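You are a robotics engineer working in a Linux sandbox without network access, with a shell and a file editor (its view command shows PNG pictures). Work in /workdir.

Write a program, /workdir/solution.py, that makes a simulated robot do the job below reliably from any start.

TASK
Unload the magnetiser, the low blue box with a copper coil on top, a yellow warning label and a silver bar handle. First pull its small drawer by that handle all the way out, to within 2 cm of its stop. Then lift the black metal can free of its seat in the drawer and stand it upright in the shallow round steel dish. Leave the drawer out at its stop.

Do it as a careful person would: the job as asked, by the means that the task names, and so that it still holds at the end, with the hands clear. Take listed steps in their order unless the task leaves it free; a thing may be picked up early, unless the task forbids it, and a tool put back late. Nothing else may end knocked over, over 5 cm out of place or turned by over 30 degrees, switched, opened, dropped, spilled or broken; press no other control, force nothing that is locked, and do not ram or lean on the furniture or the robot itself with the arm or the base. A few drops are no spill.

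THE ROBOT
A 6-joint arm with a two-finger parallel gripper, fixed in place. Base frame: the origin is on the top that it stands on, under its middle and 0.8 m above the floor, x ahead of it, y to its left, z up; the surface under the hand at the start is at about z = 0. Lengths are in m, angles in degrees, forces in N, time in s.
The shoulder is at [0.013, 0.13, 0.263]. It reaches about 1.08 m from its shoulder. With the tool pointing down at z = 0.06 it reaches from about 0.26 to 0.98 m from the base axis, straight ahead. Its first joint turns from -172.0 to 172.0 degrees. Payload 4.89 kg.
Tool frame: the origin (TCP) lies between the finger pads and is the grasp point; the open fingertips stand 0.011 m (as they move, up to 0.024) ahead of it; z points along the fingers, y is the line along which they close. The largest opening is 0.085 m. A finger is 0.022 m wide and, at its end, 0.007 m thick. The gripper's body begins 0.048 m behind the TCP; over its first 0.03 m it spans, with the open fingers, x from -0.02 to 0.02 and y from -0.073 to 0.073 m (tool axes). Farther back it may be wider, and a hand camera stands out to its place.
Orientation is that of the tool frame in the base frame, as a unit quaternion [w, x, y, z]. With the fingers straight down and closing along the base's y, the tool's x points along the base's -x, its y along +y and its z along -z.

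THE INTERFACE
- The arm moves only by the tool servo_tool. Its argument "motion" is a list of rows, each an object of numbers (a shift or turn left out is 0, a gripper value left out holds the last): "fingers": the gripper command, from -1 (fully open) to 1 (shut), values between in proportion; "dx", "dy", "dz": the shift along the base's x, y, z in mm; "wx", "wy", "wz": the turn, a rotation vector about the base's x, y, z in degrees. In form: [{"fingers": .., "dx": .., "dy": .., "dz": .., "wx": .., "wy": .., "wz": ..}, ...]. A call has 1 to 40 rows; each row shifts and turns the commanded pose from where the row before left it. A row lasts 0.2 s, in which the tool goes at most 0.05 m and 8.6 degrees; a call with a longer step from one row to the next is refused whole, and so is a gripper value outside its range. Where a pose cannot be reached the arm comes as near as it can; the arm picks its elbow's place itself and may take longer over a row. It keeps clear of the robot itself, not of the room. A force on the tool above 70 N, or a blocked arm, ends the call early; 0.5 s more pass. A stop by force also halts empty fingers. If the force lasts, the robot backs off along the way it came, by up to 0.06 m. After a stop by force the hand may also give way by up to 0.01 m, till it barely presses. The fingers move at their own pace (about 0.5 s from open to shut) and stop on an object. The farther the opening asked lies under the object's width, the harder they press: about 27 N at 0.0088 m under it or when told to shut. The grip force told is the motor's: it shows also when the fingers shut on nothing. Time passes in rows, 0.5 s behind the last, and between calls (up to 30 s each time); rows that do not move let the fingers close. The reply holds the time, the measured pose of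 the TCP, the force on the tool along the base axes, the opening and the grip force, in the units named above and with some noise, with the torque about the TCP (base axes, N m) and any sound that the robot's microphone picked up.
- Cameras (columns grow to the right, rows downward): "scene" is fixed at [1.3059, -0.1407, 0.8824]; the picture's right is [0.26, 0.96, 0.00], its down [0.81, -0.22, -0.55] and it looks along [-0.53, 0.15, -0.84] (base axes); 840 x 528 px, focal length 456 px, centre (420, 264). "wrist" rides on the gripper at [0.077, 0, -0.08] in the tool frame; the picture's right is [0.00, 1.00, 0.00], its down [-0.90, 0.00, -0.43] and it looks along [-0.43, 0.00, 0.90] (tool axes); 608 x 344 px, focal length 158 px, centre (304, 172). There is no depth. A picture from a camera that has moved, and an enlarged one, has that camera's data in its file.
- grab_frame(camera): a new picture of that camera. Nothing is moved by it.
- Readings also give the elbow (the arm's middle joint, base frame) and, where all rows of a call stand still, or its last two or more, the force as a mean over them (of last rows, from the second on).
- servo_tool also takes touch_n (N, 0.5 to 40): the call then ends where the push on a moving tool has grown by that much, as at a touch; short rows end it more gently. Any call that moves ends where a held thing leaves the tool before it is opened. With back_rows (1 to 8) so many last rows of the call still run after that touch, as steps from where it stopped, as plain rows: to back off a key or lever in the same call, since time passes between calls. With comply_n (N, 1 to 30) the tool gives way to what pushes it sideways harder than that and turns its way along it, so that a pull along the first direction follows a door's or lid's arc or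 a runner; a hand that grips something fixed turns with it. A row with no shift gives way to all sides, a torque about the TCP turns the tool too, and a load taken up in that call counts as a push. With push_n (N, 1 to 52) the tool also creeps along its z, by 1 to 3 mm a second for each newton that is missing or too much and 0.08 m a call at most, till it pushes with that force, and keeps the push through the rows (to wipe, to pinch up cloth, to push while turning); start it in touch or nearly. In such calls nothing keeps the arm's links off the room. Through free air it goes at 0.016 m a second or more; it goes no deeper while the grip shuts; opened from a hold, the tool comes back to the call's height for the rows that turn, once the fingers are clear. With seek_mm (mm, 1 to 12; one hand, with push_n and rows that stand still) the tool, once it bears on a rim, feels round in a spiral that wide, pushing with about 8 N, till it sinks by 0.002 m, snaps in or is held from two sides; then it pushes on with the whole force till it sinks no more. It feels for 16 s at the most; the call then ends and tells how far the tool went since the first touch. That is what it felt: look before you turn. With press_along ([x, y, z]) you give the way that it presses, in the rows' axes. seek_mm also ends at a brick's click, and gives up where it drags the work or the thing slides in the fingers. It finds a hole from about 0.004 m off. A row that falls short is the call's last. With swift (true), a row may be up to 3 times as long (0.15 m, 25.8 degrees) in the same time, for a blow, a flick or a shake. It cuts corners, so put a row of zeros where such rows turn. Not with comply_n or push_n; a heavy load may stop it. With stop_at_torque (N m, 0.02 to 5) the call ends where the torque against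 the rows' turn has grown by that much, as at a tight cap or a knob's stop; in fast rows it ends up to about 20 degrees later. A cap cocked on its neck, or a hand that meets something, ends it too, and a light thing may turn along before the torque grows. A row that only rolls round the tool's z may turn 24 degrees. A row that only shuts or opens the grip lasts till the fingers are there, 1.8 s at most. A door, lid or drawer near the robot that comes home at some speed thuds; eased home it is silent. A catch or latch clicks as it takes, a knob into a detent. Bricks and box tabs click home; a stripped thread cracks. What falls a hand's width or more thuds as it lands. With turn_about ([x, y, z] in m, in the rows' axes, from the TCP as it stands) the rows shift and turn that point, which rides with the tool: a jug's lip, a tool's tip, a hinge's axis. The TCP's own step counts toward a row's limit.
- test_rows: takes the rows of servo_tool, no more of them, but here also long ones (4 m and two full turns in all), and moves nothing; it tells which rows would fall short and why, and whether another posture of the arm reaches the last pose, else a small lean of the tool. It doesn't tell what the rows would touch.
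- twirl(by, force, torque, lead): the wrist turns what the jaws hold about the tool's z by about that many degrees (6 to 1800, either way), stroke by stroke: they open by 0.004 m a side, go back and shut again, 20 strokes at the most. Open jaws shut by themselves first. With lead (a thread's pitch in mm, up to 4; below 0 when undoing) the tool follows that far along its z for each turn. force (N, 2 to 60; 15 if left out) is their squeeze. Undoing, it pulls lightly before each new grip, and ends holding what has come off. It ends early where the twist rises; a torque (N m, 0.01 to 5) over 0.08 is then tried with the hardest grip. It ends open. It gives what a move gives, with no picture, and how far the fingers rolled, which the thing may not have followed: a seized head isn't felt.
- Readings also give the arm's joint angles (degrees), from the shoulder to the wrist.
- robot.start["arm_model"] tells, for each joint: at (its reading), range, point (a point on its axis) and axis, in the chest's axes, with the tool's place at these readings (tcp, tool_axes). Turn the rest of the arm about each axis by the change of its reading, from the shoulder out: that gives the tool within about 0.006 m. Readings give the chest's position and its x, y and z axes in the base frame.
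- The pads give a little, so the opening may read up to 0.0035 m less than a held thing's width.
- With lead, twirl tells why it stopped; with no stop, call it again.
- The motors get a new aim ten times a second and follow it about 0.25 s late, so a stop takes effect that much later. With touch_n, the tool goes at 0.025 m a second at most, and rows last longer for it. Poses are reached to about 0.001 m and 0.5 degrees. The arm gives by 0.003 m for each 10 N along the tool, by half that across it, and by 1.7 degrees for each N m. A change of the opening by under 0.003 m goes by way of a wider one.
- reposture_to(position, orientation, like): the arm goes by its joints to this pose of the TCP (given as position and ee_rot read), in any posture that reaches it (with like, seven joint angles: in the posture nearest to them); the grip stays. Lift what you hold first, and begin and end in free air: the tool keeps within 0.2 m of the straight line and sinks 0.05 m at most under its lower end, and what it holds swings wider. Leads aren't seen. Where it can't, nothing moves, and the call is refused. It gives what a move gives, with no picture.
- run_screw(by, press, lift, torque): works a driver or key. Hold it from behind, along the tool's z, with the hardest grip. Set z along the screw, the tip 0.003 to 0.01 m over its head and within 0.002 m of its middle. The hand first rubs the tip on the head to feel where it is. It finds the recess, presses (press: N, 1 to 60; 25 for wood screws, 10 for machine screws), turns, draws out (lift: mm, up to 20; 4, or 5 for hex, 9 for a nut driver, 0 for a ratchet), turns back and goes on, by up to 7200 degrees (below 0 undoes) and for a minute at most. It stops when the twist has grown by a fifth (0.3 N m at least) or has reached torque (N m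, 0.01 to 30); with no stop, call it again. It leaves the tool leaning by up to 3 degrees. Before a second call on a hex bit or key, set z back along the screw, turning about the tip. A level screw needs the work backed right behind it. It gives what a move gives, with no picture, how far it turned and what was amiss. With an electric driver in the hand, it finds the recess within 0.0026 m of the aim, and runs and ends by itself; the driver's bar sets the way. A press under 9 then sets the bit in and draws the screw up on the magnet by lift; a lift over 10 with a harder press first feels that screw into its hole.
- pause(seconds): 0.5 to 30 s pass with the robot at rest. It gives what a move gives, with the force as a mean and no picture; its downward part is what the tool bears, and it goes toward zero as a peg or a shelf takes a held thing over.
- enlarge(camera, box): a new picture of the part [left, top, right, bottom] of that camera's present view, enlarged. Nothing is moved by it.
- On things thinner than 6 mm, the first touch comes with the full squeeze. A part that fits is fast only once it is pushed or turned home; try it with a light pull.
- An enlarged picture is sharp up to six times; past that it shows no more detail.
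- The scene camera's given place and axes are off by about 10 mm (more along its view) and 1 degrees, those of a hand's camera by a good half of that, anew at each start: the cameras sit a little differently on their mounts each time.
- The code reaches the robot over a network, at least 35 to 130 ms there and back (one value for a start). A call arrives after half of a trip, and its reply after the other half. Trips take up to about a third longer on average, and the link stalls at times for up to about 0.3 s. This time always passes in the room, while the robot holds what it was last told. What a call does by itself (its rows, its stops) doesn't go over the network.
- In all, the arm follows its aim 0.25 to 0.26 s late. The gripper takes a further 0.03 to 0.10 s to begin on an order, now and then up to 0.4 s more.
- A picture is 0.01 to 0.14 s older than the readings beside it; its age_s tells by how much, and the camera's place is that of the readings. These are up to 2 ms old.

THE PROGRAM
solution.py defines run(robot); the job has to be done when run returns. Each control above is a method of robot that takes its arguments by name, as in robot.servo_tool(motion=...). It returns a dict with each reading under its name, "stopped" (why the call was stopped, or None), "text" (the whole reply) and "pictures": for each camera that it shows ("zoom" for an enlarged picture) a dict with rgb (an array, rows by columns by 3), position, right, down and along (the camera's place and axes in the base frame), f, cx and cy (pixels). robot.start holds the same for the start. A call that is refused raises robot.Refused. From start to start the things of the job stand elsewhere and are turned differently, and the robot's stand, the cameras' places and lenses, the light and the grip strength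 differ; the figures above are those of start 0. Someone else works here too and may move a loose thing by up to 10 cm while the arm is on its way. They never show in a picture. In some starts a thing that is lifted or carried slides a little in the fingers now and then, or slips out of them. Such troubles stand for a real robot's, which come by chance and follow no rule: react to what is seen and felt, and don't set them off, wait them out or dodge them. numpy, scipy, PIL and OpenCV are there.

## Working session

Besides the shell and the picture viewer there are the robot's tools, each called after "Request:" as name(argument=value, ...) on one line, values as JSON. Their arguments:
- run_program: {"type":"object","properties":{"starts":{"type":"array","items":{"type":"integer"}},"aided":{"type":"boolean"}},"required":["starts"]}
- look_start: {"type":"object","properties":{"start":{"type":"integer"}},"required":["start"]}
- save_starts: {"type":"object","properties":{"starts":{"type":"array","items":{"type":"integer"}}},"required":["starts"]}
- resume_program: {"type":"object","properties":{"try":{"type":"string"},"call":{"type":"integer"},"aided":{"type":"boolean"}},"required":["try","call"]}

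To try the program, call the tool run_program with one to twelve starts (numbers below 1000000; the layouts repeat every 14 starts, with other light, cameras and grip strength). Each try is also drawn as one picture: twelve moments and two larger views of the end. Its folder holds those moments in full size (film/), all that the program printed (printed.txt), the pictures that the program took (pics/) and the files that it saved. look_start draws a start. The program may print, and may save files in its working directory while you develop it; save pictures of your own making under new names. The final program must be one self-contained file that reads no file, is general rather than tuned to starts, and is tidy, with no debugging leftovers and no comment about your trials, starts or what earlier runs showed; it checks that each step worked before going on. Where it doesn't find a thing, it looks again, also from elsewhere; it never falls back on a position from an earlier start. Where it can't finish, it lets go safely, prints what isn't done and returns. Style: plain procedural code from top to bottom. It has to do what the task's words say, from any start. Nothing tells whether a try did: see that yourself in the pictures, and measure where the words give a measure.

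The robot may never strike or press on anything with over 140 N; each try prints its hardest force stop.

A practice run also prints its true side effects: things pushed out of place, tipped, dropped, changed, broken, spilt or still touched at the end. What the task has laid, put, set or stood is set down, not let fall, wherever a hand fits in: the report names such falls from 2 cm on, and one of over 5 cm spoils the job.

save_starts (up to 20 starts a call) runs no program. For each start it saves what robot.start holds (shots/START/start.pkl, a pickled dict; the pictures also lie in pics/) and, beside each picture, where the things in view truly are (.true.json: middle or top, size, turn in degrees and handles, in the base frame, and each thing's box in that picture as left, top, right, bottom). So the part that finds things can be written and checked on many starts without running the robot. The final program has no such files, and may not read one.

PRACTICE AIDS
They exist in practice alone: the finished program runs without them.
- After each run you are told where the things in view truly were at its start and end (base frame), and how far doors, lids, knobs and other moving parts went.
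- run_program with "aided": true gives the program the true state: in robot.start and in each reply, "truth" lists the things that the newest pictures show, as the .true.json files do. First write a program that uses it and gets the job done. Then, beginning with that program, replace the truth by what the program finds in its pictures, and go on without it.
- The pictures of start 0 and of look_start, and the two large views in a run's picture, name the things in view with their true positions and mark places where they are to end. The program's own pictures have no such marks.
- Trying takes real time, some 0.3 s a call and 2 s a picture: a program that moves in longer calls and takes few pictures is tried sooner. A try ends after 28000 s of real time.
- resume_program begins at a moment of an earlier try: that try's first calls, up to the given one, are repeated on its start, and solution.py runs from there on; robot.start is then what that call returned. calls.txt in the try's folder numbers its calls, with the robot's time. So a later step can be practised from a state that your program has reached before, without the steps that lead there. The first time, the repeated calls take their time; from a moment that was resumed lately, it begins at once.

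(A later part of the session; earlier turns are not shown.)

Request:
run_program(starts=[1,2,4,7,10,13], aided=true)

```text
start 1: the program ran to its end; ended at 183 s after 80 calls; force stops 0; side effects: none; picture: runs/012_start1/film.png
truly, at the start (base frame, m): magnetiser drawer middle [0.66, 0.21, 0.048], slid to 0.0 (shut 0.0, open 0.17); steel parts dish middle [1.003, 0.047, 0.021], turned -20.0 degrees; balancing machine start button middle [0.297, 0.182, 0.074], slid to -0.0 (shut 0.0, open 0.006); balancing machine power switch middle [0.223, 0.174, 0.074], turned to -0.0 degrees (shut 0.0, open 90.0)
truly, at the end (base frame, m): magnetiser drawer middle [0.66, 0.04, 0.048], slid to 0.17 (shut 0.0, open 0.17); magnet can middle [1.001, 0.043, 0.057], turned 94.0 degrees; steel parts dish middle [1.003, 0.047, 0.021], turned -20.0 degrees; magnetiser power switch middle [0.856, 0.164, 0.152], turned to -0.0 degrees (shut 0.0, open 90.0); magnetiser voltage dial middle [0.93, 0.164, 0.152], turned to -0.0 degrees (shut 0.0, open 180.0); magnetiser pulse button middle [0.893, 0.172, 0.074], slid to -0.0 (shut 0.0, open 0.006); magnetiser charge button middle [1.004, 0.172, 0.152], slid to -0.0 (shut 0.0, open 0.006)
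truly, parts that move: magnetiser drawer slides from 0 (shut) to 170 (open) mm: 0 at the start, 0 to 170 on the way, 170 at the end; balancing machine start button slides from 0 (shut) to 6 (open) mm: -0 at the start, -0 to -0 on the way, -0 at the end; balancing machine power switch turns from 0 (shut) to 90 (open) degrees: -0 at the start, -0 to -0 on the way, -0 at the end; magnetiser power switch turns from 0 (shut) to 90 (open) degrees: -0 at the start, -0 to -0 on the way, -0 at the end; magnetiser voltage dial turns from 0 (shut) to 180 (open) degrees: -0 at the start, -0 to -0 on the way, -0 at the end; magnetiser pulse button slides from 0 (shut) to 6 (open) mm: -0 at the start, -0 to -0 on the way, -0 at the end; magnetiser charge button slides from 0 (shut) to 6 (open) mm: -0 at the start, -0 to -0 on the way, -0 at the end; magnetiser dump button slides from 0 (shut) to 6 (open) mm: -0 at the start, -0 to -0 on the way, -0 at the end
Done: the drawer is out at its stop and the can stands in the dish.

start 2: the program ran to its end; ended at 177 s after 82 calls; force stops 0; side effects: none; picture: runs/012_start2/film.png
truly, at the start (base frame, m): magnetiser drawer middle [0.66, 0.21, 0.048], slid to 0.0 (shut 0.0, open 0.17); steel parts dish middle [0.952, -0.006, 0.021], turned 168.0 degrees; balancing machine start button middle [0.297, 0.182, 0.074], slid to -0.0 (shut 0.0, open 0.006); balancing machine power switch middle [0.223, 0.174, 0.074], turned to -0.0 degrees (shut 0.0, open 90.0); armature middle [0.2, -0.03, 0.02], turned 7.0 degrees; balancing machine hood middle [-0.01, 0.2, 0.096], turned to -0.0 degrees (shut 0.0, open 100.0)
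truly, at the end (base frame, m): magnetiser drawer middle [0.66, 0.04, 0.048], slid to 0.1694 (shut 0.0, open 0.17); magnet can middle [0.948, -0.002, 0.057], turned 90.0 degrees; steel parts dish middle [0.952, -0.006, 0.021], turned 168.0 degrees; magnetiser power switch middle [0.856, 0.164, 0.152], turned to -0.0 degrees (shut 0.0, open 90.0); magnetiser voltage dial middle [0.93, 0.164, 0.152], turned to -0.0 degrees (shut 0.0, open 180.0); magnetiser pulse button middle [0.893, 0.172, 0.074], slid to -0.0 (shut 0.0, open 0.006); magnetiser charge button middle [1.004, 0.172, 0.152], slid to -0.0 (shut 0.0, open 0.006)
truly, parts that move: magnetiser drawer slides from 0 (shut) to 170 (open) mm: 0 at the start, 0 to 170 on the way, 169.4 at the end; balancing machine start button slides from 0 (shut) to 6 (open) mm: -0 at the start, -0 to -0 on the way, -0 at the end; balancing machine power switch turns from 0 (shut) to 90 (open) degrees: -0 at the start, -0 to -0 on the way, -0 at the end; balancing machine hood turns from 0 (shut) to 100 (open) degrees: -0 at the start, -0 to -0 on the way, -0 at the end; magnetiser power switch turns from 0 (shut) to 90 (open) degrees: -0 at the start, -0 to -0 on the way, -0 at the end; magnetiser voltage dial turns from 0 (shut) to 180 (open) degrees: -0 at the start, -0 to -0 on the way, -0 at the end; magnetiser pulse button slides from 0 (shut) to 6 (open) mm: -0 at the start, -0 to -0 on the way, -0 at the end; magnetiser charge button slides from 0 (shut) to 6 (open) mm: -0 at the start, -0 to -0 on the way, -0 at the end
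Done: the drawer is out at its stop and the can stands in the dish.

start 4: the program ran to its end; ended at 171 s after 76 calls; force stops 0; side effects: magnet can tipped; picture: runs/012_start4/film.png
truly, at the start (base frame, m): magnetiser drawer middle [0.66, 0.21, 0.048], slid to 0.0 (shut 0.0, open 0.17); steel parts dish middle [0.914, 0.002, 0.021], turned 47.0 degrees; balancing machine start button middle [0.297, 0.183, 0.074], slid to -0.0 (shut 0.0, open 0.006); balancing machine power switch middle [0.223, 0.175, 0.074], turned to -0.0 degrees (shut 0.0, open 90.0); armature middle [0.2, -0.03, 0.02], turned 7.0 degrees; magnetiser power switch middle [0.856, 0.165, 0.152], turned to -0.0 degrees (shut 0.0, open 90.0)
truly, at the end (base frame, m): magnetiser drawer middle [0.66, 0.04, 0.048], slid to 0.17 (shut 0.0, open 0.17); magnet can middle [0.923, 0.003, 0.044], turned -1.0 degrees; steel parts dish middle [0.915, 0.002, 0.021], turned 46.0 degrees; magnetiser power switch middle [0.856, 0.165, 0.152], turned to -0.0 degrees (shut 0.0, open 90.0); magnetiser voltage dial middle [0.93, 0.165, 0.152], turned to -0.0 degrees (shut 0.0, open 180.0); magnetiser pulse button middle [0.893, 0.173, 0.074], slid to -0.0 (shut 0.0, open 0.006); magnetiser charge button middle [1.004, 0.173, 0.152], slid to -0.0 (shut 0.0, open 0.006)
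truly, parts that move: magnetiser drawer slides from 0 (shut) to 170 (open) mm: 0 at the start, 0 to 170 on the way, 170 at the end; balancing machine start button slides from 0 (shut) to 6 (open) mm: -0 at the start, -0 to -0 on the way, -0 at the end; balancing machine power switch turns from 0 (shut) to 90 (open) degrees: -0 at the start, -0 to -0 on the way, -0 at the end; magnetiser power switch turns from 0 (shut) to 90 (open) degrees: -0 at the start, -0 to -0 on the way, -0 at the end; magnetiser voltage dial turns from 0 (shut) to 180 (open) degrees: -0 at the start, -0 to -0 on the way, -0 at the end; magnetiser pulse button slides from 0 (shut) to 6 (open) mm: -0 at the start, -0 to -0 on the way, -0 at the end; magnetiser charge button slides from 0 (shut) to 6 (open) mm: -0 at the start, -0 to -0 on the way, -0 at the end; magnetiser dump button slides from 0 (shut) to 6 (open) mm: -0 at the start, -0 to -0 on the way, -0 at the end
Not done: there is no place within reach for the can.

start 7: the program ran to its end; ended at 177 s after 74 calls; force stops 0; side effects: magnet can tipped; picture: runs/012_start7/film.png
truly, at the start (base frame, m): magnetiser drawer middle [0.66, 0.21, 0.048], slid to 0.0 (shut 0.0, open 0.17); steel parts dish middle [0.982, 0.002, 0.021], turned -148.0 degrees; armature middle [0.2, -0.03, 0.02], turned 7.0 degrees
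truly, at the end (base frame, m): magnetiser drawer middle [0.66, 0.045, 0.048], slid to 0.1649 (shut 0.0, open 0.17); magnet can middle [1.142, 0.037, 0.03], turned 134.0 degrees; steel parts dish middle [0.982, 0.002, 0.021], turned -148.0 degrees; magnetiser power switch middle [0.856, 0.165, 0.152], turned to -0.0 degrees (shut 0.0, open 90.0); magnetiser voltage dial middle [0.93, 0.165, 0.152], turned to -0.0 degrees (shut 0.0, open 180.0); magnetiser pulse button middle [0.893, 0.173, 0.074], slid to -0.0 (shut 0.0, open 0.006)
truly, parts that move: magnetiser drawer slides from 0 (shut) to 170 (open) mm: 0 at the start, 0 to 170 on the way, 164.9 at the end; magnetiser power switch turns from 0 (shut) to 90 (open) degrees: -0 at the start, -0 to -0 on the way, -0 at the end; magnetiser voltage dial turns from 0 (shut) to 180 (open) degrees: -0 at the start, -0 to -0 on the way, -0 at the end; magnetiser charge button slides from 0 (shut) to 6 (open) mm: -0 at the start, -0 to -0 on the way, -0 at the end; magnetiser pulse button slides from 0 (shut) to 6 (open) mm: -0 at the start, -0 to -0 on the way, -0 at the end; magnetiser dump button slides from 0 (shut) to 6 (open) mm: -0 at the start, -0 to -0 on the way, -0 at the end; flux meter probe slides from 0 (shut) to 85 (open) mm: 0 at the start, 0 to 0 on the way, 0 at the end
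Not done: there is no place within reach for the can.

start 10: the program ran to its end; ended at 222 s after 96 calls; force stops 0; side effects: magnet can tipped; magnet can on the floor; magnet can was dropped, not set down; picture: runs/012_start10/film.png
truly, at the start (base frame, m): magnetiser drawer middle [0.66, 0.21, 0.048], slid to 0.0 (shut 0.0, open 0.17); steel parts dish middle [0.894, -0.015, 0.021], turned 7.0 degrees; balancing machine start button middle [0.297, 0.183, 0.074], slid to -0.0 (shut 0.0, open 0.006); balancing machine power switch middle [0.223, 0.175, 0.074], turned to -0.0 degrees (shut 0.0, open 90.0); armature middle [0.2, -0.03, 0.02], turned 7.0 degrees; magnetiser power switch middle [0.856, 0.165, 0.152], turned to -0.0 degrees (shut 0.0, open 90.0); magnetiser pulse button middle [0.893, 0.173, 0.074], slid to -0.0 (shut 0.0, open 0.006)
truly, at the end (base frame, m): magnetiser drawer middle [0.66, 0.04, 0.048], slid to 0.1696 (shut 0.0, open 0.17); magnet can middle [0.997, -0.805, -0.77], turned -161.0 degrees; steel parts dish middle [0.895, -0.014, 0.021], turned 8.0 degrees; magnetiser power switch middle [0.856, 0.165, 0.152], turned to -0.0 degrees (shut 0.0, open 90.0); magnetiser voltage dial middle [0.93, 0.165, 0.152], turned to -0.0 degrees (shut 0.0, open 180.0); magnetiser pulse button middle [0.893, 0.173, 0.074], slid to -0.0 (shut 0.0, open 0.006); magnetiser charge button middle [1.004, 0.173, 0.152], slid to -0.0 (shut 0.0, open 0.006)
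truly, parts that move: magnetiser drawer slides from 0 (shut) to 170 (open) mm: 0 at the start, 0 to 170 on the way, 169.6 at the end; balancing machine start button slides from 0 (shut) to 6 (open) mm: -0 at the start, -0 to -0 on the way, -0 at the end; balancing machine power switch turns from 0 (shut) to 90 (open) degrees: -0 at the start, -0 to -0 on the way, -0 at the end; magnetiser power switch turns from 0 (shut) to 90 (open) degrees: -0 at the start, -0 to -0 on the way, -0 at the end; magnetiser pulse button slides from 0 (shut) to 6 (open) mm: -0 at the start, -0 to -0 on the way, -0 at the end; magnetiser voltage dial turns from 0 (shut) to 180 (open) degrees: -0 at the start, -0 to -0 on the way, -0 at the end; magnetiser charge button slides from 0 (shut) to 6 (open) mm: -0 at the start, -0 to -0 on the way, -0 at the end; magnetiser dump button slides from 0 (shut) to 6 (open) mm: -0 at the start, -0 to -0 on the way, -0 at the end
Not done: there is no place within reach for the can.

start 13: the program ran to its end; ended at 218 s after 89 calls; force stops 0; side effects: none; picture: runs/012_start13/film.png
truly, at the start (base frame, m): magnetiser drawer middle [0.66, 0.21, 0.048], slid to 0.0 (shut 0.0, open 0.17); steel parts dish middle [0.919, -0.036, 0.021], turned -51.0 degrees; balancing machine start button middle [0.297, 0.182, 0.074], slid to -0.0 (shut 0.0, open 0.006); balancing machine power switch middle [0.223, 0.174, 0.074], turned to -0.0 degrees (shut 0.0, open 90.0); armature middle [0.2, -0.03, 0.02], turned 7.0 degrees; magnetiser power switch middle [0.856, 0.164, 0.152], turned to -0.0 degrees (shut 0.0, open 90.0)
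truly, at the end (base frame, m): magnetiser drawer middle [0.66, 0.04, 0.048], slid to 0.17 (shut 0.0, open 0.17); magnet can middle [0.92, -0.034, 0.057], turned 128.0 degrees; steel parts dish middle [0.919, -0.036, 0.021], turned -51.0 degrees; magnetiser power switch middle [0.856, 0.164, 0.152], turned to -0.0 degrees (shut 0.0, open 90.0); magnetiser voltage dial middle [0.93, 0.164, 0.152], turned to -0.0 degrees (shut 0.0, open 180.0); magnetiser pulse button middle [0.893, 0.172, 0.074], slid to -0.0 (shut 0.0, open 0.006); magnetiser charge button middle [1.004, 0.172, 0.152], slid to -0.0 (shut 0.0, open 0.006)
truly, parts that move: magnetiser drawer slides from 0 (shut) to 170 (open) mm: 0 at the start, 0 to 170 on the way, 170 at the end; balancing machine start button slides from 0 (shut) to 6 (open) mm: -0 at the start, -0 to -0 on the way, -0 at the end; balancing machine power switch turns from 0 (shut) to 90 (open) degrees: -0 at the start, -0 to -0 on the way, -0 at the end; magnetiser power switch turns from 0 (shut) to 90 (open) degrees: -0 at the start, -0 to -0 on the way, -0 at the end; magnetiser voltage dial turns from 0 (shut) to 180 (open) degrees: -0 at the start, -0 to -0 on the way, -0 at the end; magnetiser pulse button slides from 0 (shut) to 6 (open) mm: -0 at the start, -0 to -0 on the way, -0 at the end; magnetiser charge button slides from 0 (shut) to 6 (open) mm: -0 at the start, -0 to -0 on the way, -0 at the end; magnetiser dump button slides from 0 (shut) to 6 (open) mm: -0 at the start, -0 to -0 on the way, -0 at the end
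Not done: there is no place within reach for the can.
```

```bash
cd /workdir; ls; ls dev src runs; cat dev/drop.json; wc -l src/*.py solution.py; cat dev/build.sh dev/n.sh
```

```text
dev
pics
runs
shots
solution.py
src
start0
dev:
a.png
build.sh
drop.json
geo.py
hand.py
lib.py
m.py
mont.py
n.sh
pr.sh
sc0.png
sc12.png
sc4.png
sc8.png
stage1.py
t_cal.py
t_find.py
t_lie.py
t_model.py
t_plan.py
t_plan2.py
t_show.py
wr.png

runs:
002_start12
003_start0
004_start13
005_start0
005_start12
006_start1
006_start10
006_start11
006_start13
006_start2
006_start3
006_start4
006_start5
006_start6
006_start7
006_start8
006_start9
007_start0
007_start12
008_start15
008_start16
008_start17
008_start18
008_start19
008_start20
008_start21
009_start22
009_start23
009_start24
009_start25
009_start26
009_start27
009_start28
010_start27
010_start28
010_start29
010_start32
010_start39
010_start40
011_start1
011_start10
011_start13
011_start2
011_start4
011_start7
012_start1
012_start10
012_start13
012_start2
012_start4
012_start7

src:
a_head.py
b_geo.py
b_move.py
c_cam.py
d_find.py
e_job.py
z_debug.py
{"seed":1,"range":[0.15,1.0]}
    61 src/a_head.py
   166 src/b_geo.py
    79 src/b_move.py
   200 src/c_cam.py
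   215 src/d_find.py
   327 src/e_job.py
    34 src/z_debug.py
  1082 solution.py
  2164 total
cd /workdir; cat src/a_head.py src/b_geo.py src/b_move.py src/c_cam.py src/d_find.py src/e_job.py src/z_debug.py > solution.py; python3 -m pyflakes solution.py 2>/dev/null; python3 -c "import ast;ast.parse(open('solution.py').read())"
#!/bin/bash
# notes of runs, without the routine lines
for d in "$@"; do echo "== $d"; grep -v -E "^[0-9.]* (can1|route|drawer True)" $d/notes.txt | sed -E 's/ +/ /g; s/stopped in row ([0-9]+): (.{25}).*/row \1 \2/' | cut -c1-130; done
```

```bash
cd /workdir; cat src/a_head.py src/b_geo.py src/b_move.py
```

```text
"""Unload the magnetiser: pull its drawer out to the stop, then stand the can in the steel dish.

Everything is found with the hand camera. The warning label gives the magnetiser's place and,
seen from several sides, the camera's mount error. Grasps and routes are chosen for clearance.
Lengths are in m and angles in degrees. A pose is [x, y, z, heading, lean, side]: the tool points
down, leans toward its heading (camera on the low side) and tips sideways to the left.
"""
from itertools import product
from types import SimpleNamespace

import cv2
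import numpy as np
from scipy import ndimage
from scipy.optimize import least_squares
from scipy.spatial.transform import Rotation as Rot

UP = np.array([0.0, 0.0, 1.0])
DOWNWARD = Rot.from_euler("y", 180, degrees=True)
OPENING = 0.085
TRAVEL_HEIGHT = 0.37
HEADINGS = np.arange(-172.5, 180.1, 7.5)

CAN_RADIUS, CAN_HEIGHT = 0.0302, 0.085
CAN_OPENING, NARROW_OPENING = 0.078, 0.070
CARRY_STEP = 0.025
SLIDE_ROOM = 0.04
HOVER = 0.085
DISH_RADIUS, DISH_BORE, DISH_HEIGHT, DISH_FLOOR = 0.0742, 0.064, 0.042, 0.014

# The magnetiser's own frame has its origin on the bench under the label of the shut drawer,
# x to the right as one faces it and y into the machine. A solid is a box (x, y, z ranges)
# grown sideways by a radius; a ring also has the radius of its bore.
LABEL_SIZE, LABEL_HEIGHT = (0.070, 0.028), 0.1245
BAR = np.array([0.0, -0.036, 0.0725])
SEAT = np.array([0.0, 0.107, 0.030])
PLINTH = ((-0.11, 0.42), (-0.018, 0.27), (0.0, 0.012), 0.0)
TRAY = ((-0.069, 0.069), (0.009, 0.228), (0.018, 0.030), 0.0)
FIXED_SOLIDS = [
    PLINTH,
    ((-0.083, 0.083), (0.009, 0.22), (0.144, 0.156), 0.0),   # housing roof
    ((-0.083, -0.072), (0.009, 0.22), (0.0, 0.156), 0.0),    # housing walls
    ((0.072, 0.083), (0.009, 0.22), (0.0, 0.156), 0.0),
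    ((0.0, 0.0), (0.105, 0.105), (0.156, 0.23), 0.064),      # coil
    ((0.0, 0.15), (0.085, 0.135), (0.156, 0.21), 0.0),       # leads
    ((0.15, 0.39), (0.043, 0.26), (0.0, 0.278), 0.0),        # control box
    ((0.17, 0.365), (0.008, 0.043), (0.128, 0.175), 0.0),    # its knobs
    ((0.215, 0.325), (0.022, 0.043), (0.058, 0.09), 0.0),    # its buttons
    ((-0.9, -0.3), (0.0, 0.3), (0.0, 0.25), 0.0),            # kept clear for the machines to either side
    ((0.56, 0.9), (-0.15, 0.3), (0.0, 0.12), 0.0),
]
DRAWER_SOLIDS = [
    TRAY,
    ((-0.083, 0.083), (0.0, 0.009), (0.014, 0.153), 0.0),    # front plate
    ((-0.046, 0.046), (-0.042, 0.0), (0.066, 0.079), 0.0),   # handle
]


class NotDone(Exception):
    """A step could not be finished."""


# ---------------------------------------------------------------- poses, shapes and clearance

def rotation_of(poses):
    return Rot.from_euler("ZYX", np.asarray(poses)[..., 3:] * [1, -1, 1], degrees=True) * DOWNWARD


def pose_of(position, rotation):
    return np.hstack([position, (rotation * DOWNWARD.inv()).as_euler("ZYX", degrees=True) * [1, -1, 1]])


def toward(heading):
    return np.array([np.cos(np.radians(heading)), np.sin(np.radians(heading)), 0.0])


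def shifted(poses, shift):
    moved = np.array(poses, float)
    moved[..., :3] += shift
    return moved


def backed(poses, distance):
    """The poses drawn back along the tool."""
    return shifted(poses, -distance * rotation_of(poses).apply(UP))


def along_path(waypoints, step, turn):
    """Poses along straight lines through the waypoints, at most `step` and about `turn` apart."""
    poses = [np.array(waypoints[0], float)]
    for start, end in zip(waypoints, waypoints[1:]):
        change = np.array(end) - start
        count = int(np.ceil(max(np.linalg.norm(change[:3]) / step, np.abs(change[3:]).sum() / turn)))
        poses += [start + change * k / count for k in range(1, count + 1)]
    return np.array(poses)


def from_machine(job, points, out=0.0):
    """Base coordinates of points of the magnetiser, or of its drawer drawn `out`."""
    return job.origin + Rot.from_euler("z", job.yaw, degrees=True).apply(np.asarray(points) - [0.0, out, 0.0])


def to_machine(job, points):
    return (points - job.origin) @ Rot.from_euler("z", job.yaw, degrees=True).as_matrix()


def finger_boxes(width):
    """Boxes (x, y, z ranges in the tool frame) round the fingers, their links and the palm."""
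    inner, ahead = width / 2, 0.013 * (1 - (width / OPENING) ** 2)
    one_side = [((-0.011, 0.011), (inner, inner + 0.009), (-0.028 + ahead, 0.011 + ahead)),
                ((-0.017, 0.017), (inner - 0.004, inner + 0.032), (-0.048, -0.027 + ahead)),
                ((-0.020, 0.020), (0.0, 0.058 + 0.4 * inner), (-0.098, -0.048))]
    return one_side + [(x, (-y[1], -y[0]), z) for x, y, z in one_side]


def box_corners(box):
    return np.array(list(product(*box)))


def box_surface(box, spacing):
    ticks = [np.linspace(low, high, int(np.ceil((high - low) / spacing)) + 1) for low, high in box]
    points = np.array(list(product(*ticks)))
    return points[np.isclose(points[..., None], np.array(box)).any(axis=(1, 2))]


def hand_points(width):
    """Points on the fingers, the gripper's housing, the camera and the plug opposite to it."""
    boxes = finger_boxes(width) + [((-0.030, 0.030), (-0.042, 0.042), (-0.105, -0.075)),
                                   ((0.062, 0.100), (-0.022, 0.022), (-0.122, -0.080)),
                                   ((0.035, 0.062), (-0.012, 0.012), (-0.127, -0.100)),
                                   ((-0.057, -0.035), (-0.018, 0.018), (-0.125, -0.085))]
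    return np.vstack([box_surface(box, 0.01) for box in boxes])


def can_axes(cans):
    """Cans are rows of x, y, z of the middle, heading and tilt of the axis."""
    heading, tilt = np.radians(cans[:, 3]), np.radians(cans[:, 4])
    return np.column_stack([np.sin(tilt) * np.cos(heading), np.sin(tilt) * np.sin(heading), np.cos(tilt)])


def can_points(middle, axis, below=0.0):
    """Points on a can's wall, lengthened at its foot by `below`."""
    across = np.linalg.svd(axis[None])[2][1:]
    angle = np.linspace(0, 2 * np.pi, 20, endpoint=False)
    ring = CAN_RADIUS * np.column_stack([np.cos(angle), np.sin(angle)]) @ across
    return np.vstack([middle + ring + h * axis for h in np.linspace(-CAN_HEIGHT / 2 - below, CAN_HEIGHT / 2, 10)])


def arm_measures(start):
    """The arm's dimensions, from the model that the robot gives of itself."""
    model = start["arm_model"]
    points, axes = np.array(model["point"]) + start["chest position"], np.array(model["axis"])
    tcp = np.array(model["tcp"]) + start["chest position"]
    return SimpleNamespace(shoulder=np.append(points[0, :2], points[1, 2]),
                           upper=np.linalg.norm(np.cross(points[3] - points[1], axes[1])),
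                           fore=np.linalg.norm(np.cross(points[4] - points[3], axes[1])),
                           aside=(points[5] - points[0]) @ axes[1],
                           wrist=(points[5] - points[6]) @ axes[5],
                           tool=(tcp - points[5]) @ axes[6])


def arm_posture(arm, poses):
    """Whether the arm reaches each pose in its working posture, and balls that enclose it there."""
    axes = rotation_of(poses).as_matrix()
    x, z = axes[:, :, 0], axes[:, :, 2]
    hub = poses[:, :3] - arm.tool * z
    flat = (hub - arm.shoulder)[:, :2]
    swing = np.arctan2(flat[:, 1], flat[:, 0]) - np.arcsin(np.minimum(arm.aside / np.linalg.norm(flat, axis=1), 1))
    left = np.column_stack([-np.sin(swing), np.cos(swing), 0 * swing])
    back = np.cross(left, z)
    bend = np.linalg.norm(back, axis=1)
    back /= np.maximum(bend, 1e-6)[:, None]
    roll = np.degrees(np.arctan2((np.cross(back, x) * z).sum(axis=1), (back * x).sum(axis=1)))
    wrist = hub + arm.wrist * back
    stretch = np.linalg.norm(wrist - arm.aside * left - arm.shoulder, axis=1)
    reached = (stretch < 0.99 * (arm.upper + arm.fore)) & (stretch > 0.25) & (np.abs(roll) < 168) & (bend > 0.4)
    balls = [(hub + d * z, 0.04) for d in (-0.03, 0.0, 0.03, 0.06, 0.09, 0.115)]
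    balls += [(hub + d * back, 0.045) for d in (0.05, 0.1, 0.125)]
    balls += [(wrist - d * left, 0.05) for d in (0.05, 0.1, 0.15)]
    return reached, np.stack([centre for centre, _ in balls], axis=1), np.array([r for _, r in balls])


def machine_solids(job):
    return FIXED_SOLIDS + [(x, (y[0] - job.out, y[1] - job.out), z, r) for x, y, z, r in DRAWER_SOLIDS]


def solids_now(job):
    """The magnetiser and the dish, in the magnetiser's frame."""
    solids = machine_solids(job)
    if job.dish is not None:
        x, y, z = to_machine(job, job.dish)
        solids += [((x, x), (y, y), (0.0, z), DISH_RADIUS, DISH_BORE), ((x, x), (y, y), (0.0, DISH_FLOOR), DISH_RADIUS)]
    return solids


def can_solids(job, can):
    """Solids that cover a can at rest."""
    axis = can_axes(can[None])[0]
    middles = to_machine(job, can[:3] + np.outer([-0.025, 0.0, 0.025], axis))
    return [((x, x), (y, y), (0.0, z + (0.018 if axis[2] > 0.9 else CAN_RADIUS)), CAN_RADIUS + 0.003)
            for x, y, z in middles]


def distance_to(solids, points):
    """How far points of the magnetiser's frame are from the solids and the bench (below 0: inside)."""
    px, py, pz = np.moveaxis(points.astype(np.float32), -1, 0)
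    nearest = pz.copy()
    for x, y, z, radius, *bore in solids:
        dx, dy, dz = (np.maximum(np.float32(r[0]) - p, p - np.float32(r[1])) for r, p in ((x, px), (y, py), (z, pz)))
        flat = np.sqrt(np.maximum(dx, 0) ** 2 + np.maximum(dy, 0) ** 2) + np.minimum(np.maximum(dx, dy), 0) - radius
        if bore:
            flat = np.maximum(flat, bore[0] - radius - flat)
        outside = np.sqrt(np.maximum(flat, 0) ** 2 + np.maximum(dz, 0) ** 2)
        nearest = np.minimum(nearest, outside + np.minimum(np.maximum(flat, dz), 0))
    return nearest


def clearance(job, poses, points, solids):
    """Room round the arm and the points that ride with the tool, per pose; -1 out of reach."""
    reached, centres, radii = arm_posture(job.arm, poses)
    room = np.full(len(poses), -1.0)
    if reached.any():
        placed = poses[reached, None, :3] + points @ rotation_of(poses[reached]).as_matrix().transpose(0, 2, 1)
        room[reached] = np.minimum(distance_to(solids, to_machine(job, placed)).min(axis=1),
                                   (distance_to(solids, to_machine(job, centres[reached])) - radii).min(axis=1))
    return room


# ---------------------------------------------------------------- moving

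def tool_pose(job):
    w, x, y, z = job.reading["ee_rot"]
    return pose_of(job.reading["position"], Rot.from_quat([x, y, z, w]))


def move(job, waypoints, step=0.04, touch=None):
    """Go through the waypoints, `step` per row. True if nothing stopped the tool on its way."""
    poses = along_path([tool_pose(job)] + list(waypoints), step, min(7.5, 250 * step))
    rotations = rotation_of(poses)
    turns = (rotations[1:] * rotations[:-1].inv()).as_rotvec(degrees=True)
    rows = [dict(zip(("dx", "dy", "dz", "wx", "wy", "wz"), values))
            for values in np.hstack([np.diff(poses[:, :3], axis=0) * 1000, turns]).tolist()] + [{}, {}]
    options = {"touch_n": touch} if touch else {}
    for first in range(0, len(rows), 40):
        job.reading = job.robot.servo_tool(motion=rows[first:first + 40], **options)
        if job.reading["stopped"]:
            return False
    return True


def set_fingers(job, width):
    """Ask for an opening (0 grips) and return the one that is reached."""
    job.reading = job.robot.servo_tool(motion=[{"fingers": 1.0 - 2.0 * width / OPENING}, {}])
    return job.reading["grip_width"]


def candidate_routes(job, start, goal):
    """Waypoints of routes from start to goal, the low and straight ones first."""
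    span, across = goal[:3] - start[:3], toward(job.yaw)
    aside = np.cross(UP, span) / max(np.linalg.norm(span), 0.1)
    swerves = (0 * aside, 0.04 * aside, -0.04 * aside, (span @ across) * across - span / 2)
    evenly, at_first, early, late, at_last = (0, 0.5, 1), (1, 1, 1), (0, 1, 1), (0, 0, 1), (0, 0, 0)
    timings = [(when, when) for when in (evenly, late, at_last, at_first, early)] + [(early, late), (late, early)]
    for rise, swerve, raised, (turn, tip) in product((0.0, 0.03, 0.06, 0.1, 0.15, 0.2, 0.26), swerves,
                                                     ((1, 1, 1), (1, 1, 0), (0, 1, 1)), timings):
        height = max(start[2], goal[2]) + rise
        if height <= TRAVEL_HEIGHT + 0.05:
            way = np.array([start, start, start, shifted((start + goal) / 2, swerve), goal, goal, goal])
            way[1:6, 2] = np.where(np.repeat(raised, (2, 1, 2)), height, way[1:6, 2])
            way[2:5, 3:] = start[3:] + np.transpose([turn, tip, tip]) * (goal[3:] - start[3:])
            yield way


def route_to(job, goal):
    """Waypoints of the lowest route to a pose that keeps the hand and its load clear, or None."""
    start, goal = tool_pose(job), np.array(goal, float)
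    points, solids = hand_points(job.reading["grip_width"]), solids_now(job)
    if job.held is not None:
        points = np.vstack([points, can_points(*job.held, below=SLIDE_ROOM)])
    elif job.can is not None:
        solids += can_solids(job, job.can)
    ends = clearance(job, np.array([start, goal]), points, solids)
    if ends[1] < -0.003:
        return None
    best, best_spare = None, -0.008
    for way in candidate_routes(job, start, goal):
        poses = along_path(way, 0.015, 7.5)
        if not arm_posture(job.arm, poses)[0][1:].all():
            continue
        from_ends = np.linalg.norm(poses[:, None, :3] - [start[:3], goal[:3]], axis=2)
        needed = np.minimum(0.02, (np.where(ends > -1, ends, 0) - 0.002 + 0.1 * from_ends).min(axis=1))
        room = clearance(job, poses, points, solids)
        spare = (room - needed)[1:].min(initial=0.0)
        if spare > best_spare and room[1:].min(initial=1.0) > min(ends.min(), 0.005) - 0.002:
            best, best_spare = way[1:], spare
            if spare >= 0:
                break
    return best


def travel(job, goal):
    """Go to a pose by a clear route. False if there is none or the tool was stopped on it."""
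    route = route_to(job, goal)
    note('route', goal, None if route is None else np.round(route[2, :3], 3))
    return route is not None and move(job, route, 0.04 if job.held is None else CARRY_STEP)
```

```bash
cd /workdir; cat src/e_job.py src/z_debug.py
```

```text
# ---------------------------------------------------------------- the drawer

def holds_bar(job):
    return 0.005 < job.reading["grip_width"] < 0.016


def pull_to_stop(job):
    """With the bar in hand, pull until the drawer stops and try the stop with a firmer pull."""
    outward = from_machine(job, [0.0, -1.0, 0.0]) - job.origin
    start = tool_pose(job)
    if move(job, [shifted(start, 0.26 * outward)], 0.005, touch=12):
        return False
    for _ in range(4):
        before = tool_pose(job)
        stopped = not move(job, [shifted(before, 0.06 * outward)], 0.003, touch=16)
        if not holds_bar(job):
            return False
        if stopped and (tool_pose(job) - before)[:3] @ outward < 0.003:
            return True
    return False


def open_drawer(job):
    for _ in range(3):
        grasp = backed(np.append(from_machine(job, BAR, job.out), [job.yaw, 0, 35]), 0.002)
        set_fingers(job, 0.028)
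        if not travel(job, backed(grasp, 0.06)):
            raise NotDone("there is no clear way to the drawer's handle")
        at_stop = False
        if move(job, [grasp], 0.005, touch=8):
            set_fingers(job, 0.0)
            at_stop = holds_bar(job) and pull_to_stop(job)
            pulled = job.out + to_machine(job, grasp[:3])[1] - to_machine(job, tool_pose(job)[:3])[1]
            job.out = pulled if holds_bar(job) else job.out
            set_fingers(job, 0.028)
        move(job, [backed(tool_pose(job), 0.07)], 0.02)
        seen = measure_drawer(job)
        note('drawer', at_stop, job.out, seen)
        if at_stop and abs(seen - job.out) < 0.006 and seen > 0.05:
            return
        job.out = seen
    raise NotDone("the drawer is not out at its stop")


# ---------------------------------------------------------------- choosing how to hold the can

def room_to_enter(job, poses, width):
    """Per pose, the room on the better way in (along the tool or from above), and where it begins."""
    points, solids = hand_points(width), solids_now(job)
    room = np.tile(clearance(job, poses, points, solids), (2, 1))
    entries = np.array([backed(poses, 0.07), shifted(poses, 0.07 * UP)])
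    for way, part in product(range(2), (0.25, 0.5, 0.75, 1.0)):
        open_yet = room[way] > -0.003
        if open_yet.any():
            between = (poses + part * (entries[way] - poses))[open_yet]
            room[way, open_yet] = np.minimum(room[way, open_yet], clearance(job, between, points, solids))
    return room.max(axis=0), entries[room.argmax(axis=0), np.arange(len(poses))]


def hand_options(job, cans, holds, width):
    """The ways to have the fingers across one of the cans with one of the holds. A hold is the tool's
    lean against the can, its depth under the can's top and how far it stays short of the can's axis."""
    rows = np.array([np.concatenate([can, hold, [turn]]) for can, hold, turn in product(cans, holds, HEADINGS)])
    cans, holds = rows[:, :5], rows[:, 5:8]
    on_can = np.column_stack([np.zeros((len(rows), 3)), rows[:, 8], holds[:, 0], np.zeros(len(rows))])
    rotations = Rot.from_euler("ZY", cans[:, 3:], degrees=True) * rotation_of(on_can)
    places = cans[:, :3] + (CAN_HEIGHT / 2 - holds[:, 1:2]) * can_axes(cans) - holds[:, 2:] * rotations.apply(UP)
    keep = (rotations.apply(UP)[:, 2] < -0.25) & (np.abs(rotations.apply([0, 1, 0])[:, 2]) < 0.6)
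    if not keep.any():
        return None
    poses = pose_of(places[keep], rotations[keep])
    room, entries = room_to_enter(job, poses, width)
    return SimpleNamespace(cans=cans[keep], holds=holds[keep], poses=poses, entries=entries, room=room)


def places_in_dish(job):
    """The can standing in the middle of the dish, or a little toward the robot."""
    inward = np.append((job.arm.shoulder - job.dish)[:2], 0.0)
    return resting_cans(job, job.dish + np.outer([0.0, 0.007, 0.013], inward / np.linalg.norm(inward)), 0, 0)


def places_on_bench(job):
    """The can standing free on the bench before the control box, where the hand can take a new hold."""
    spots = from_machine(job, list(product((0.21, 0.25, 0.29, 0.33), (-0.11, -0.15, -0.075), [0.0])))
    free = np.linalg.norm((spots - job.dish)[:, :2], axis=1) > DISH_RADIUS + CAN_RADIUS + 0.025
    return resting_cans(job, spots[free][:3], 0, 0)


def places_to_lie(job):
    """A toppled can lying where there is room to take it by its end: in the dish or free on the bench."""
    spots = np.vstack([job.dish, places_on_bench(job)[:1, :3]])
    return np.vstack([resting_cans(job, spots, job.yaw + heading, 90) for heading in (0, 180)])


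def release_options(job, places, hold):
    """The ways to put the can in one of the places with that hold, each with its merit; None if there is none."""
    options = hand_options(job, places, [hold], CAN_OPENING) if len(places) else None
    if options is None:
        return None
    above = clearance(job, shifted(options.poses, HOVER * UP), hand_points(2 * CAN_RADIUS), solids_now(job))
    room = np.minimum(options.room, above)
    off_first = np.minimum(np.linalg.norm((options.cans - places[0])[:, :2], axis=1), 0.02)
    options.merit = np.where(room > 0.006, np.minimum(room, 0.015) - 0.25 * off_first, -np.inf)
    return options


def best_grasp(job, grasps, places, least_room):
    """The index of the roomiest deep grasp with which the can can be put in one of the places, or None."""
    lean, depth, short = grasps.holds.T
    own = 1.5 * np.minimum(grasps.room, 0.014) + 0.5 * (depth - short) - 4e-5 * np.abs(lean)
    own[grasps.room < least_room] = -np.inf
    best, best_merit = None, -np.inf
    while own.max() + 0.015 > best_merit:
        alike = np.flatnonzero((grasps.holds == grasps.holds[own.argmax()]).all(axis=1))
        releases = release_options(job, places, grasps.holds[alike[0]])
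        if releases is not None:
            headings = grasps.poses[alike, 3, None]
            turning = np.abs(headings - releases.poses[:, 3]) + np.abs(headings - tool_pose(job)[3]) / 4
            total = (own[alike, None] + releases.merit - 2e-5 * turning).max(axis=1)
            if total.max() > best_merit:
                best, best_merit = alike[total.argmax()], total.max()
        own[alike] = -np.inf
    return best


def choose_grasp(job):
    """A grasp that brings the can into the dish or, failing that, to a place for a better one."""
    cans, goals = [job.can], [places_in_dish, places_on_bench]
    holds = list(product(range(-50, 51, 5), (0.030, 0.022), [0.0]))
    if job.can[4] > 0:
        cans.append(job.can + [0, 0, 0, 0, 180])
        goals.append(places_to_lie)
        holds = list(product(range(-90, 91, 5), (0.030, 0.022), (0.0, 0.007)))
    for width, least_rooms in ((CAN_OPENING, (0.007, 0.004)), (NARROW_OPENING, (0.002, -0.002))):
        grasps = hand_options(job, cans, holds, width)
        for least_room, goal in product(least_rooms, goals):
            best = best_grasp(job, grasps, goal(job), least_room)
            if best is not None:
                note('grasp', goal.__name__, grasps.poses[best], grasps.room[best], grasps.holds[best], width)
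                return SimpleNamespace(pose=grasps.poses[best], entry=grasps.entries[best], hold=grasps.holds[best],
                                       can=grasps.cans[best], width=width, goals=goals)
    raise NotDone("there is no room to grasp the can")


def choose_release(job, goals, hold):
    """The best release for the first of the goals that the held can can be brought to."""
    for goal in goals:
        options = release_options(job, goal(job), hold)
        if options is None:
            continue
        merit = options.merit - 2e-5 * np.abs(options.poses[:, 3] - tool_pose(job)[3])
        for best in np.argsort(-merit)[:min(np.isfinite(merit).sum(), 8)]:
            hover = shifted(options.poses[best], HOVER * UP)
            route = route_to(job, hover)
            if route is not None:
                note('release', goal.__name__, options.poses[best], route[2, :3])
                return SimpleNamespace(pose=options.poses[best], way_out=options.entries[best], hover=hover,
                                       can=options.cans[best], route=route)
    raise NotDone("there is no place within reach for the can")


# ---------------------------------------------------------------- moving the can

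def holds_can(job):
    return abs(job.reading["grip_width"] - 2 * CAN_RADIUS) < 0.009


def in_dish(job, can):
    return np.linalg.norm((can[:3] - job.dish)[:2]) < 0.036


def lift_clear(job):
    """Lift the can off its seat, then on upward by the way with the most room."""
    off_seat = shifted(tool_pose(job), 0.012 * UP)
    points = np.vstack([hand_points(2 * CAN_RADIUS), can_points(*job.held)])
    ways = []
    for aside in ([0, 0, 0], [0, -0.012, 0], [0, 0.012, 0], [0.015, 0, 0], [-0.015, 0, 0]):
        clear = shifted(off_seat, from_machine(job, aside) - job.origin)
        ways.append([off_seat, clear, shifted(clear, 0.04 * UP)])
        ways.append([off_seat, clear, shifted(backed(clear, 0.03), 0.02 * UP)])
    rooms = [clearance(job, along_path(way, 0.008, 5), points, solids_now(job)) for way in ways]
    merits = [room.min() + 0.5 * min(room[-1], 0.02) - 1e-4 * k for k, room in enumerate(rooms)]
    move(job, ways[np.argmax(merits)], 0.005, touch=15)


def pick_can(job, grasp):
    """Take the can and lift it. False if it was not where it had been seen or is not in the fingers."""
    set_fingers(job, grasp.width)
    if not travel(job, grasp.entry):
        return False
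    cam = view(job, job.can[:3], 0.12)
    there = can_score([cam], job.can[None], 0.004)[0]
    can, score = can_in_view(job, cam)
    note('recheck', there, can, score)
    if score > there + 0.2 and np.linalg.norm((can - job.can)[:2]) > 0.008:
        return False
    reached = move(job, [grasp.pose], 0.004, touch=6)
    if reached:
        set_fingers(job, 0.0)
    note('grip', reached, job.reading['grip_width'], tool_pose(job) - grasp.pose)
    if not (reached and holds_can(job)):
        set_fingers(job, grasp.width)
        move(job, [grasp.entry], 0.01)
        return False
    to_tool = rotation_of(grasp.pose).inv()
    job.held = to_tool.apply(grasp.can[:3] - grasp.pose[:3]), to_tool.apply(can_axes(grasp.can[None])[0])
    job.can = None
    lift_clear(job)
    note('lifted', job.reading['stopped'], job.reading['grip_width'], job.reading.get('mean force'))
    return holds_can(job)


def relocate_dish(job, hover):
    """With the can in hand, look round for the dish from above where it was. False if it is not seen."""
    for shift, turn in ((0.0, 0), (0.04, 0), (0.0, 60), (0.0, -60), (-0.06, 0), (0.0, 120), (0.0, -120), (0.09, 0)):
        pose = hover + np.append(shift * toward(hover[3]) + abs(shift) / 2 * UP, [turn, 0.0, 0.0])
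        dish = dish_in_view(job, job.dish) if travel(job, pose) else None
        if dish is not None:
            job.dish = dish
            return True
        if not holds_can(job):
            break
    return False


def mean_push(job):
    """The upward force on the tool at rest."""
    job.reading = job.robot.pause(seconds=0.5)
    return job.reading["mean force"][2]


def lower_until_borne(job, lowest):
    """Lower the can until what lies under it bears its weight. False if nothing does."""
    hanging = mean_push(job)
    for _ in range(5):
        touched = not move(job, [lowest], 0.004, touch=3.5)
        if touched:
            move(job, [shifted(tool_pose(job), -0.0012 * UP)])
        borne = mean_push(job) > hanging + 2.0
        note('setdown', touched, borne, hanging, job.reading['mean force'], tool_pose(job)[2] - lowest[2])
        if borne or not touched or not holds_can(job):
            break
    return borne and holds_can(job)


def set_down(job, release):
    """Put the can down, let go and draw the hand back. False if nothing took it over."""
    if not lower_until_borne(job, shifted(release.pose, -0.015 * UP)):
        return False
    set_fingers(job, CAN_OPENING)
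    job.held, job.can = None, release.can
    move(job, [tool_pose(job) + release.way_out - release.pose], 0.015)
    return True


def carry_can(job, grasp):
    """Bring the held can to the dish, or to a place for a new hold. False if it leaves the fingers."""
    goals = grasp.goals
    for _ in range(5):
        release, dish = choose_release(job, goals, grasp.hold), job.dish
        arrived = move(job, release.route, CARRY_STEP)
        if arrived and in_dish(job, release.can) and not dish_unmoved(job):
            seen = relocate_dish(job, release.hover)
            goals = goals if seen else [places_on_bench]
            arrived = seen and np.linalg.norm(job.dish - dish) < 0.006 and travel(job, release.hover)
        if arrived and set_down(job, release):
            return True
        if not holds_can(job):
            return False
    raise NotDone("the can could not be set down")


def after_slip(job):
    """The can has left the fingers: rise clear of it and let it come to rest. Returns where to look."""
    pose = tool_pose(job)
    note('SLIP', pose, job.reading['stopped'])
    job.held = None
    travel(job, shifted(pose, 0.06 * UP))
    set_fingers(job, CAN_OPENING)
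    job.reading = job.robot.pause(seconds=2.0)
    return np.append(pose[:2], job.origin[2] + 0.05)


def unload_can(job):
    """Look, pick and place until the can, set down by the hand, is seen standing in the dish."""
    place, set_by_hand = from_machine(job, SEAT + UP * CAN_HEIGHT / 2, job.out), False
    for _ in range(10):
        locate_dish(job)
        locate_can(job, place)
        if set_by_hand and job.can[4] == 0 and in_dish(job, job.can):
            return
        grasp = choose_grasp(job)
        set_by_hand = pick_can(job, grasp) and carry_can(job, grasp)
        place = job.can[:3] if job.held is None else after_slip(job)
    raise NotDone("the can does not stand in the dish")


def stand_clear(job):
    """Put down whatever is still held and take the open hand up out of the way."""
    if job.held is not None and holds_can(job):
        lower_until_borne(job, shifted(tool_pose(job), -tool_pose(job)[2] * UP))
        set_fingers(job, CAN_OPENING)
        move(job, [backed(tool_pose(job), 0.07)], 0.015, touch=10)
    job.held = None
    if job.origin is not None:
        travel(job, np.append(from_machine(job, [0.05, -0.25, 0.33]), [job.yaw, 0, 0]))
    set_fingers(job, OPENING)


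def run(robot):
    job = SimpleNamespace(robot=robot, reading=robot.start, arm=arm_measures(robot.start), mount=np.zeros(6),
                          grey=np.ones(3), origin=None, yaw=0.0, out=0.0, dish=None, can=None, held=None)
    job.first_pose = tool_pose(job)
    watch(job)
    try:
        locate_magnetiser(job)
        open_drawer(job)
        unload_can(job)
        seen = measure_drawer(job)
        note('drawer', job.out, seen)
        if seen < job.out - 0.005:
            job.out = seen
            open_drawer(job)
        print("Done: the drawer is out at its stop and the can stands in the dish.")
    except (NotDone, robot.Refused) as reason:
        print(f"Not done: {reason}.")
    stand_clear(job)
DEBUG = {}
def watch(job):
    import os, json
    DEBUG['job'] = job; DEBUG['f'] = open('notes.txt', 'w'); DEBUG['n'] = 0
    if os.path.exists('/workdir/dev/drop.json'):
        job.robot = Dropper(job, json.load(open('/workdir/dev/drop.json')))
class Dropper:
    def __init__(self, job, cfg):
        self.job, self.real, self.cfg, self.left = job, job.robot, cfg, 1
        self.rng = np.random.default_rng(int(abs(job.reading['position'][0] * 1e4 + job.reading['joint angles'][1] * 1e3)) + cfg['seed'])
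    def __getattr__(self, k):
        return getattr(self.real, k)
    def servo_tool(self, motion, **kw):
        far = np.cumsum([np.hypot(r.get('dx', 0), r.get('dy', 0)) for r in motion])
        if self.left and self.job.held is not None and not kw and far[-1] > 60:
            self.left = 0
            k = int(np.searchsorted(far, far[-1] * self.rng.uniform(*self.cfg['range'])))
            rows = [dict(r) for r in motion[:k + 1]] + [{'fingers': -0.7}, {}]
            self.real.servo_tool(motion=rows)
            r = self.real.servo_tool(motion=[{'fingers': 1.0}, {}])
            r['stopped'] = 'dev drop'
            return r
        return self.real.servo_tool(motion=motion, **kw)
def note(*a, cams=None):
    import pickle
    job = DEBUG['job']
    np.set_printoptions(precision=4, suppress=True, linewidth=200, legacy='1.25')
    t = [(x['centre'], x.get('tilt'), x.get('yaw', x.get('turn'))) for x in job.reading.get('truth', []) if x['name'] == 'magnet can']
    print(job.reading['time_s'], *[np.round(x, 4) if isinstance(x, (float, np.floating)) else x for x in a], t or '', file=DEBUG['f'], flush=True)
    if cams is not None:
        DEBUG['n'] += 1
        keep = {k: getattr(job, k) for k in ('mount', 'origin', 'yaw', 'out', 'grey', 'dish', 'reading')}
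        keep['reading'] = {k: v for k, v in keep['reading'].items() if k != 'pictures'}
        pickle.dump((keep, a, [{k: (v.astype(np.float16) if k in ('light', 'green', 'warm') else v) for k, v in c.items()} for c in cams]), open('cams_%02d_%s.pkl' % (DEBUG['n'], a[0]), 'wb'))
```

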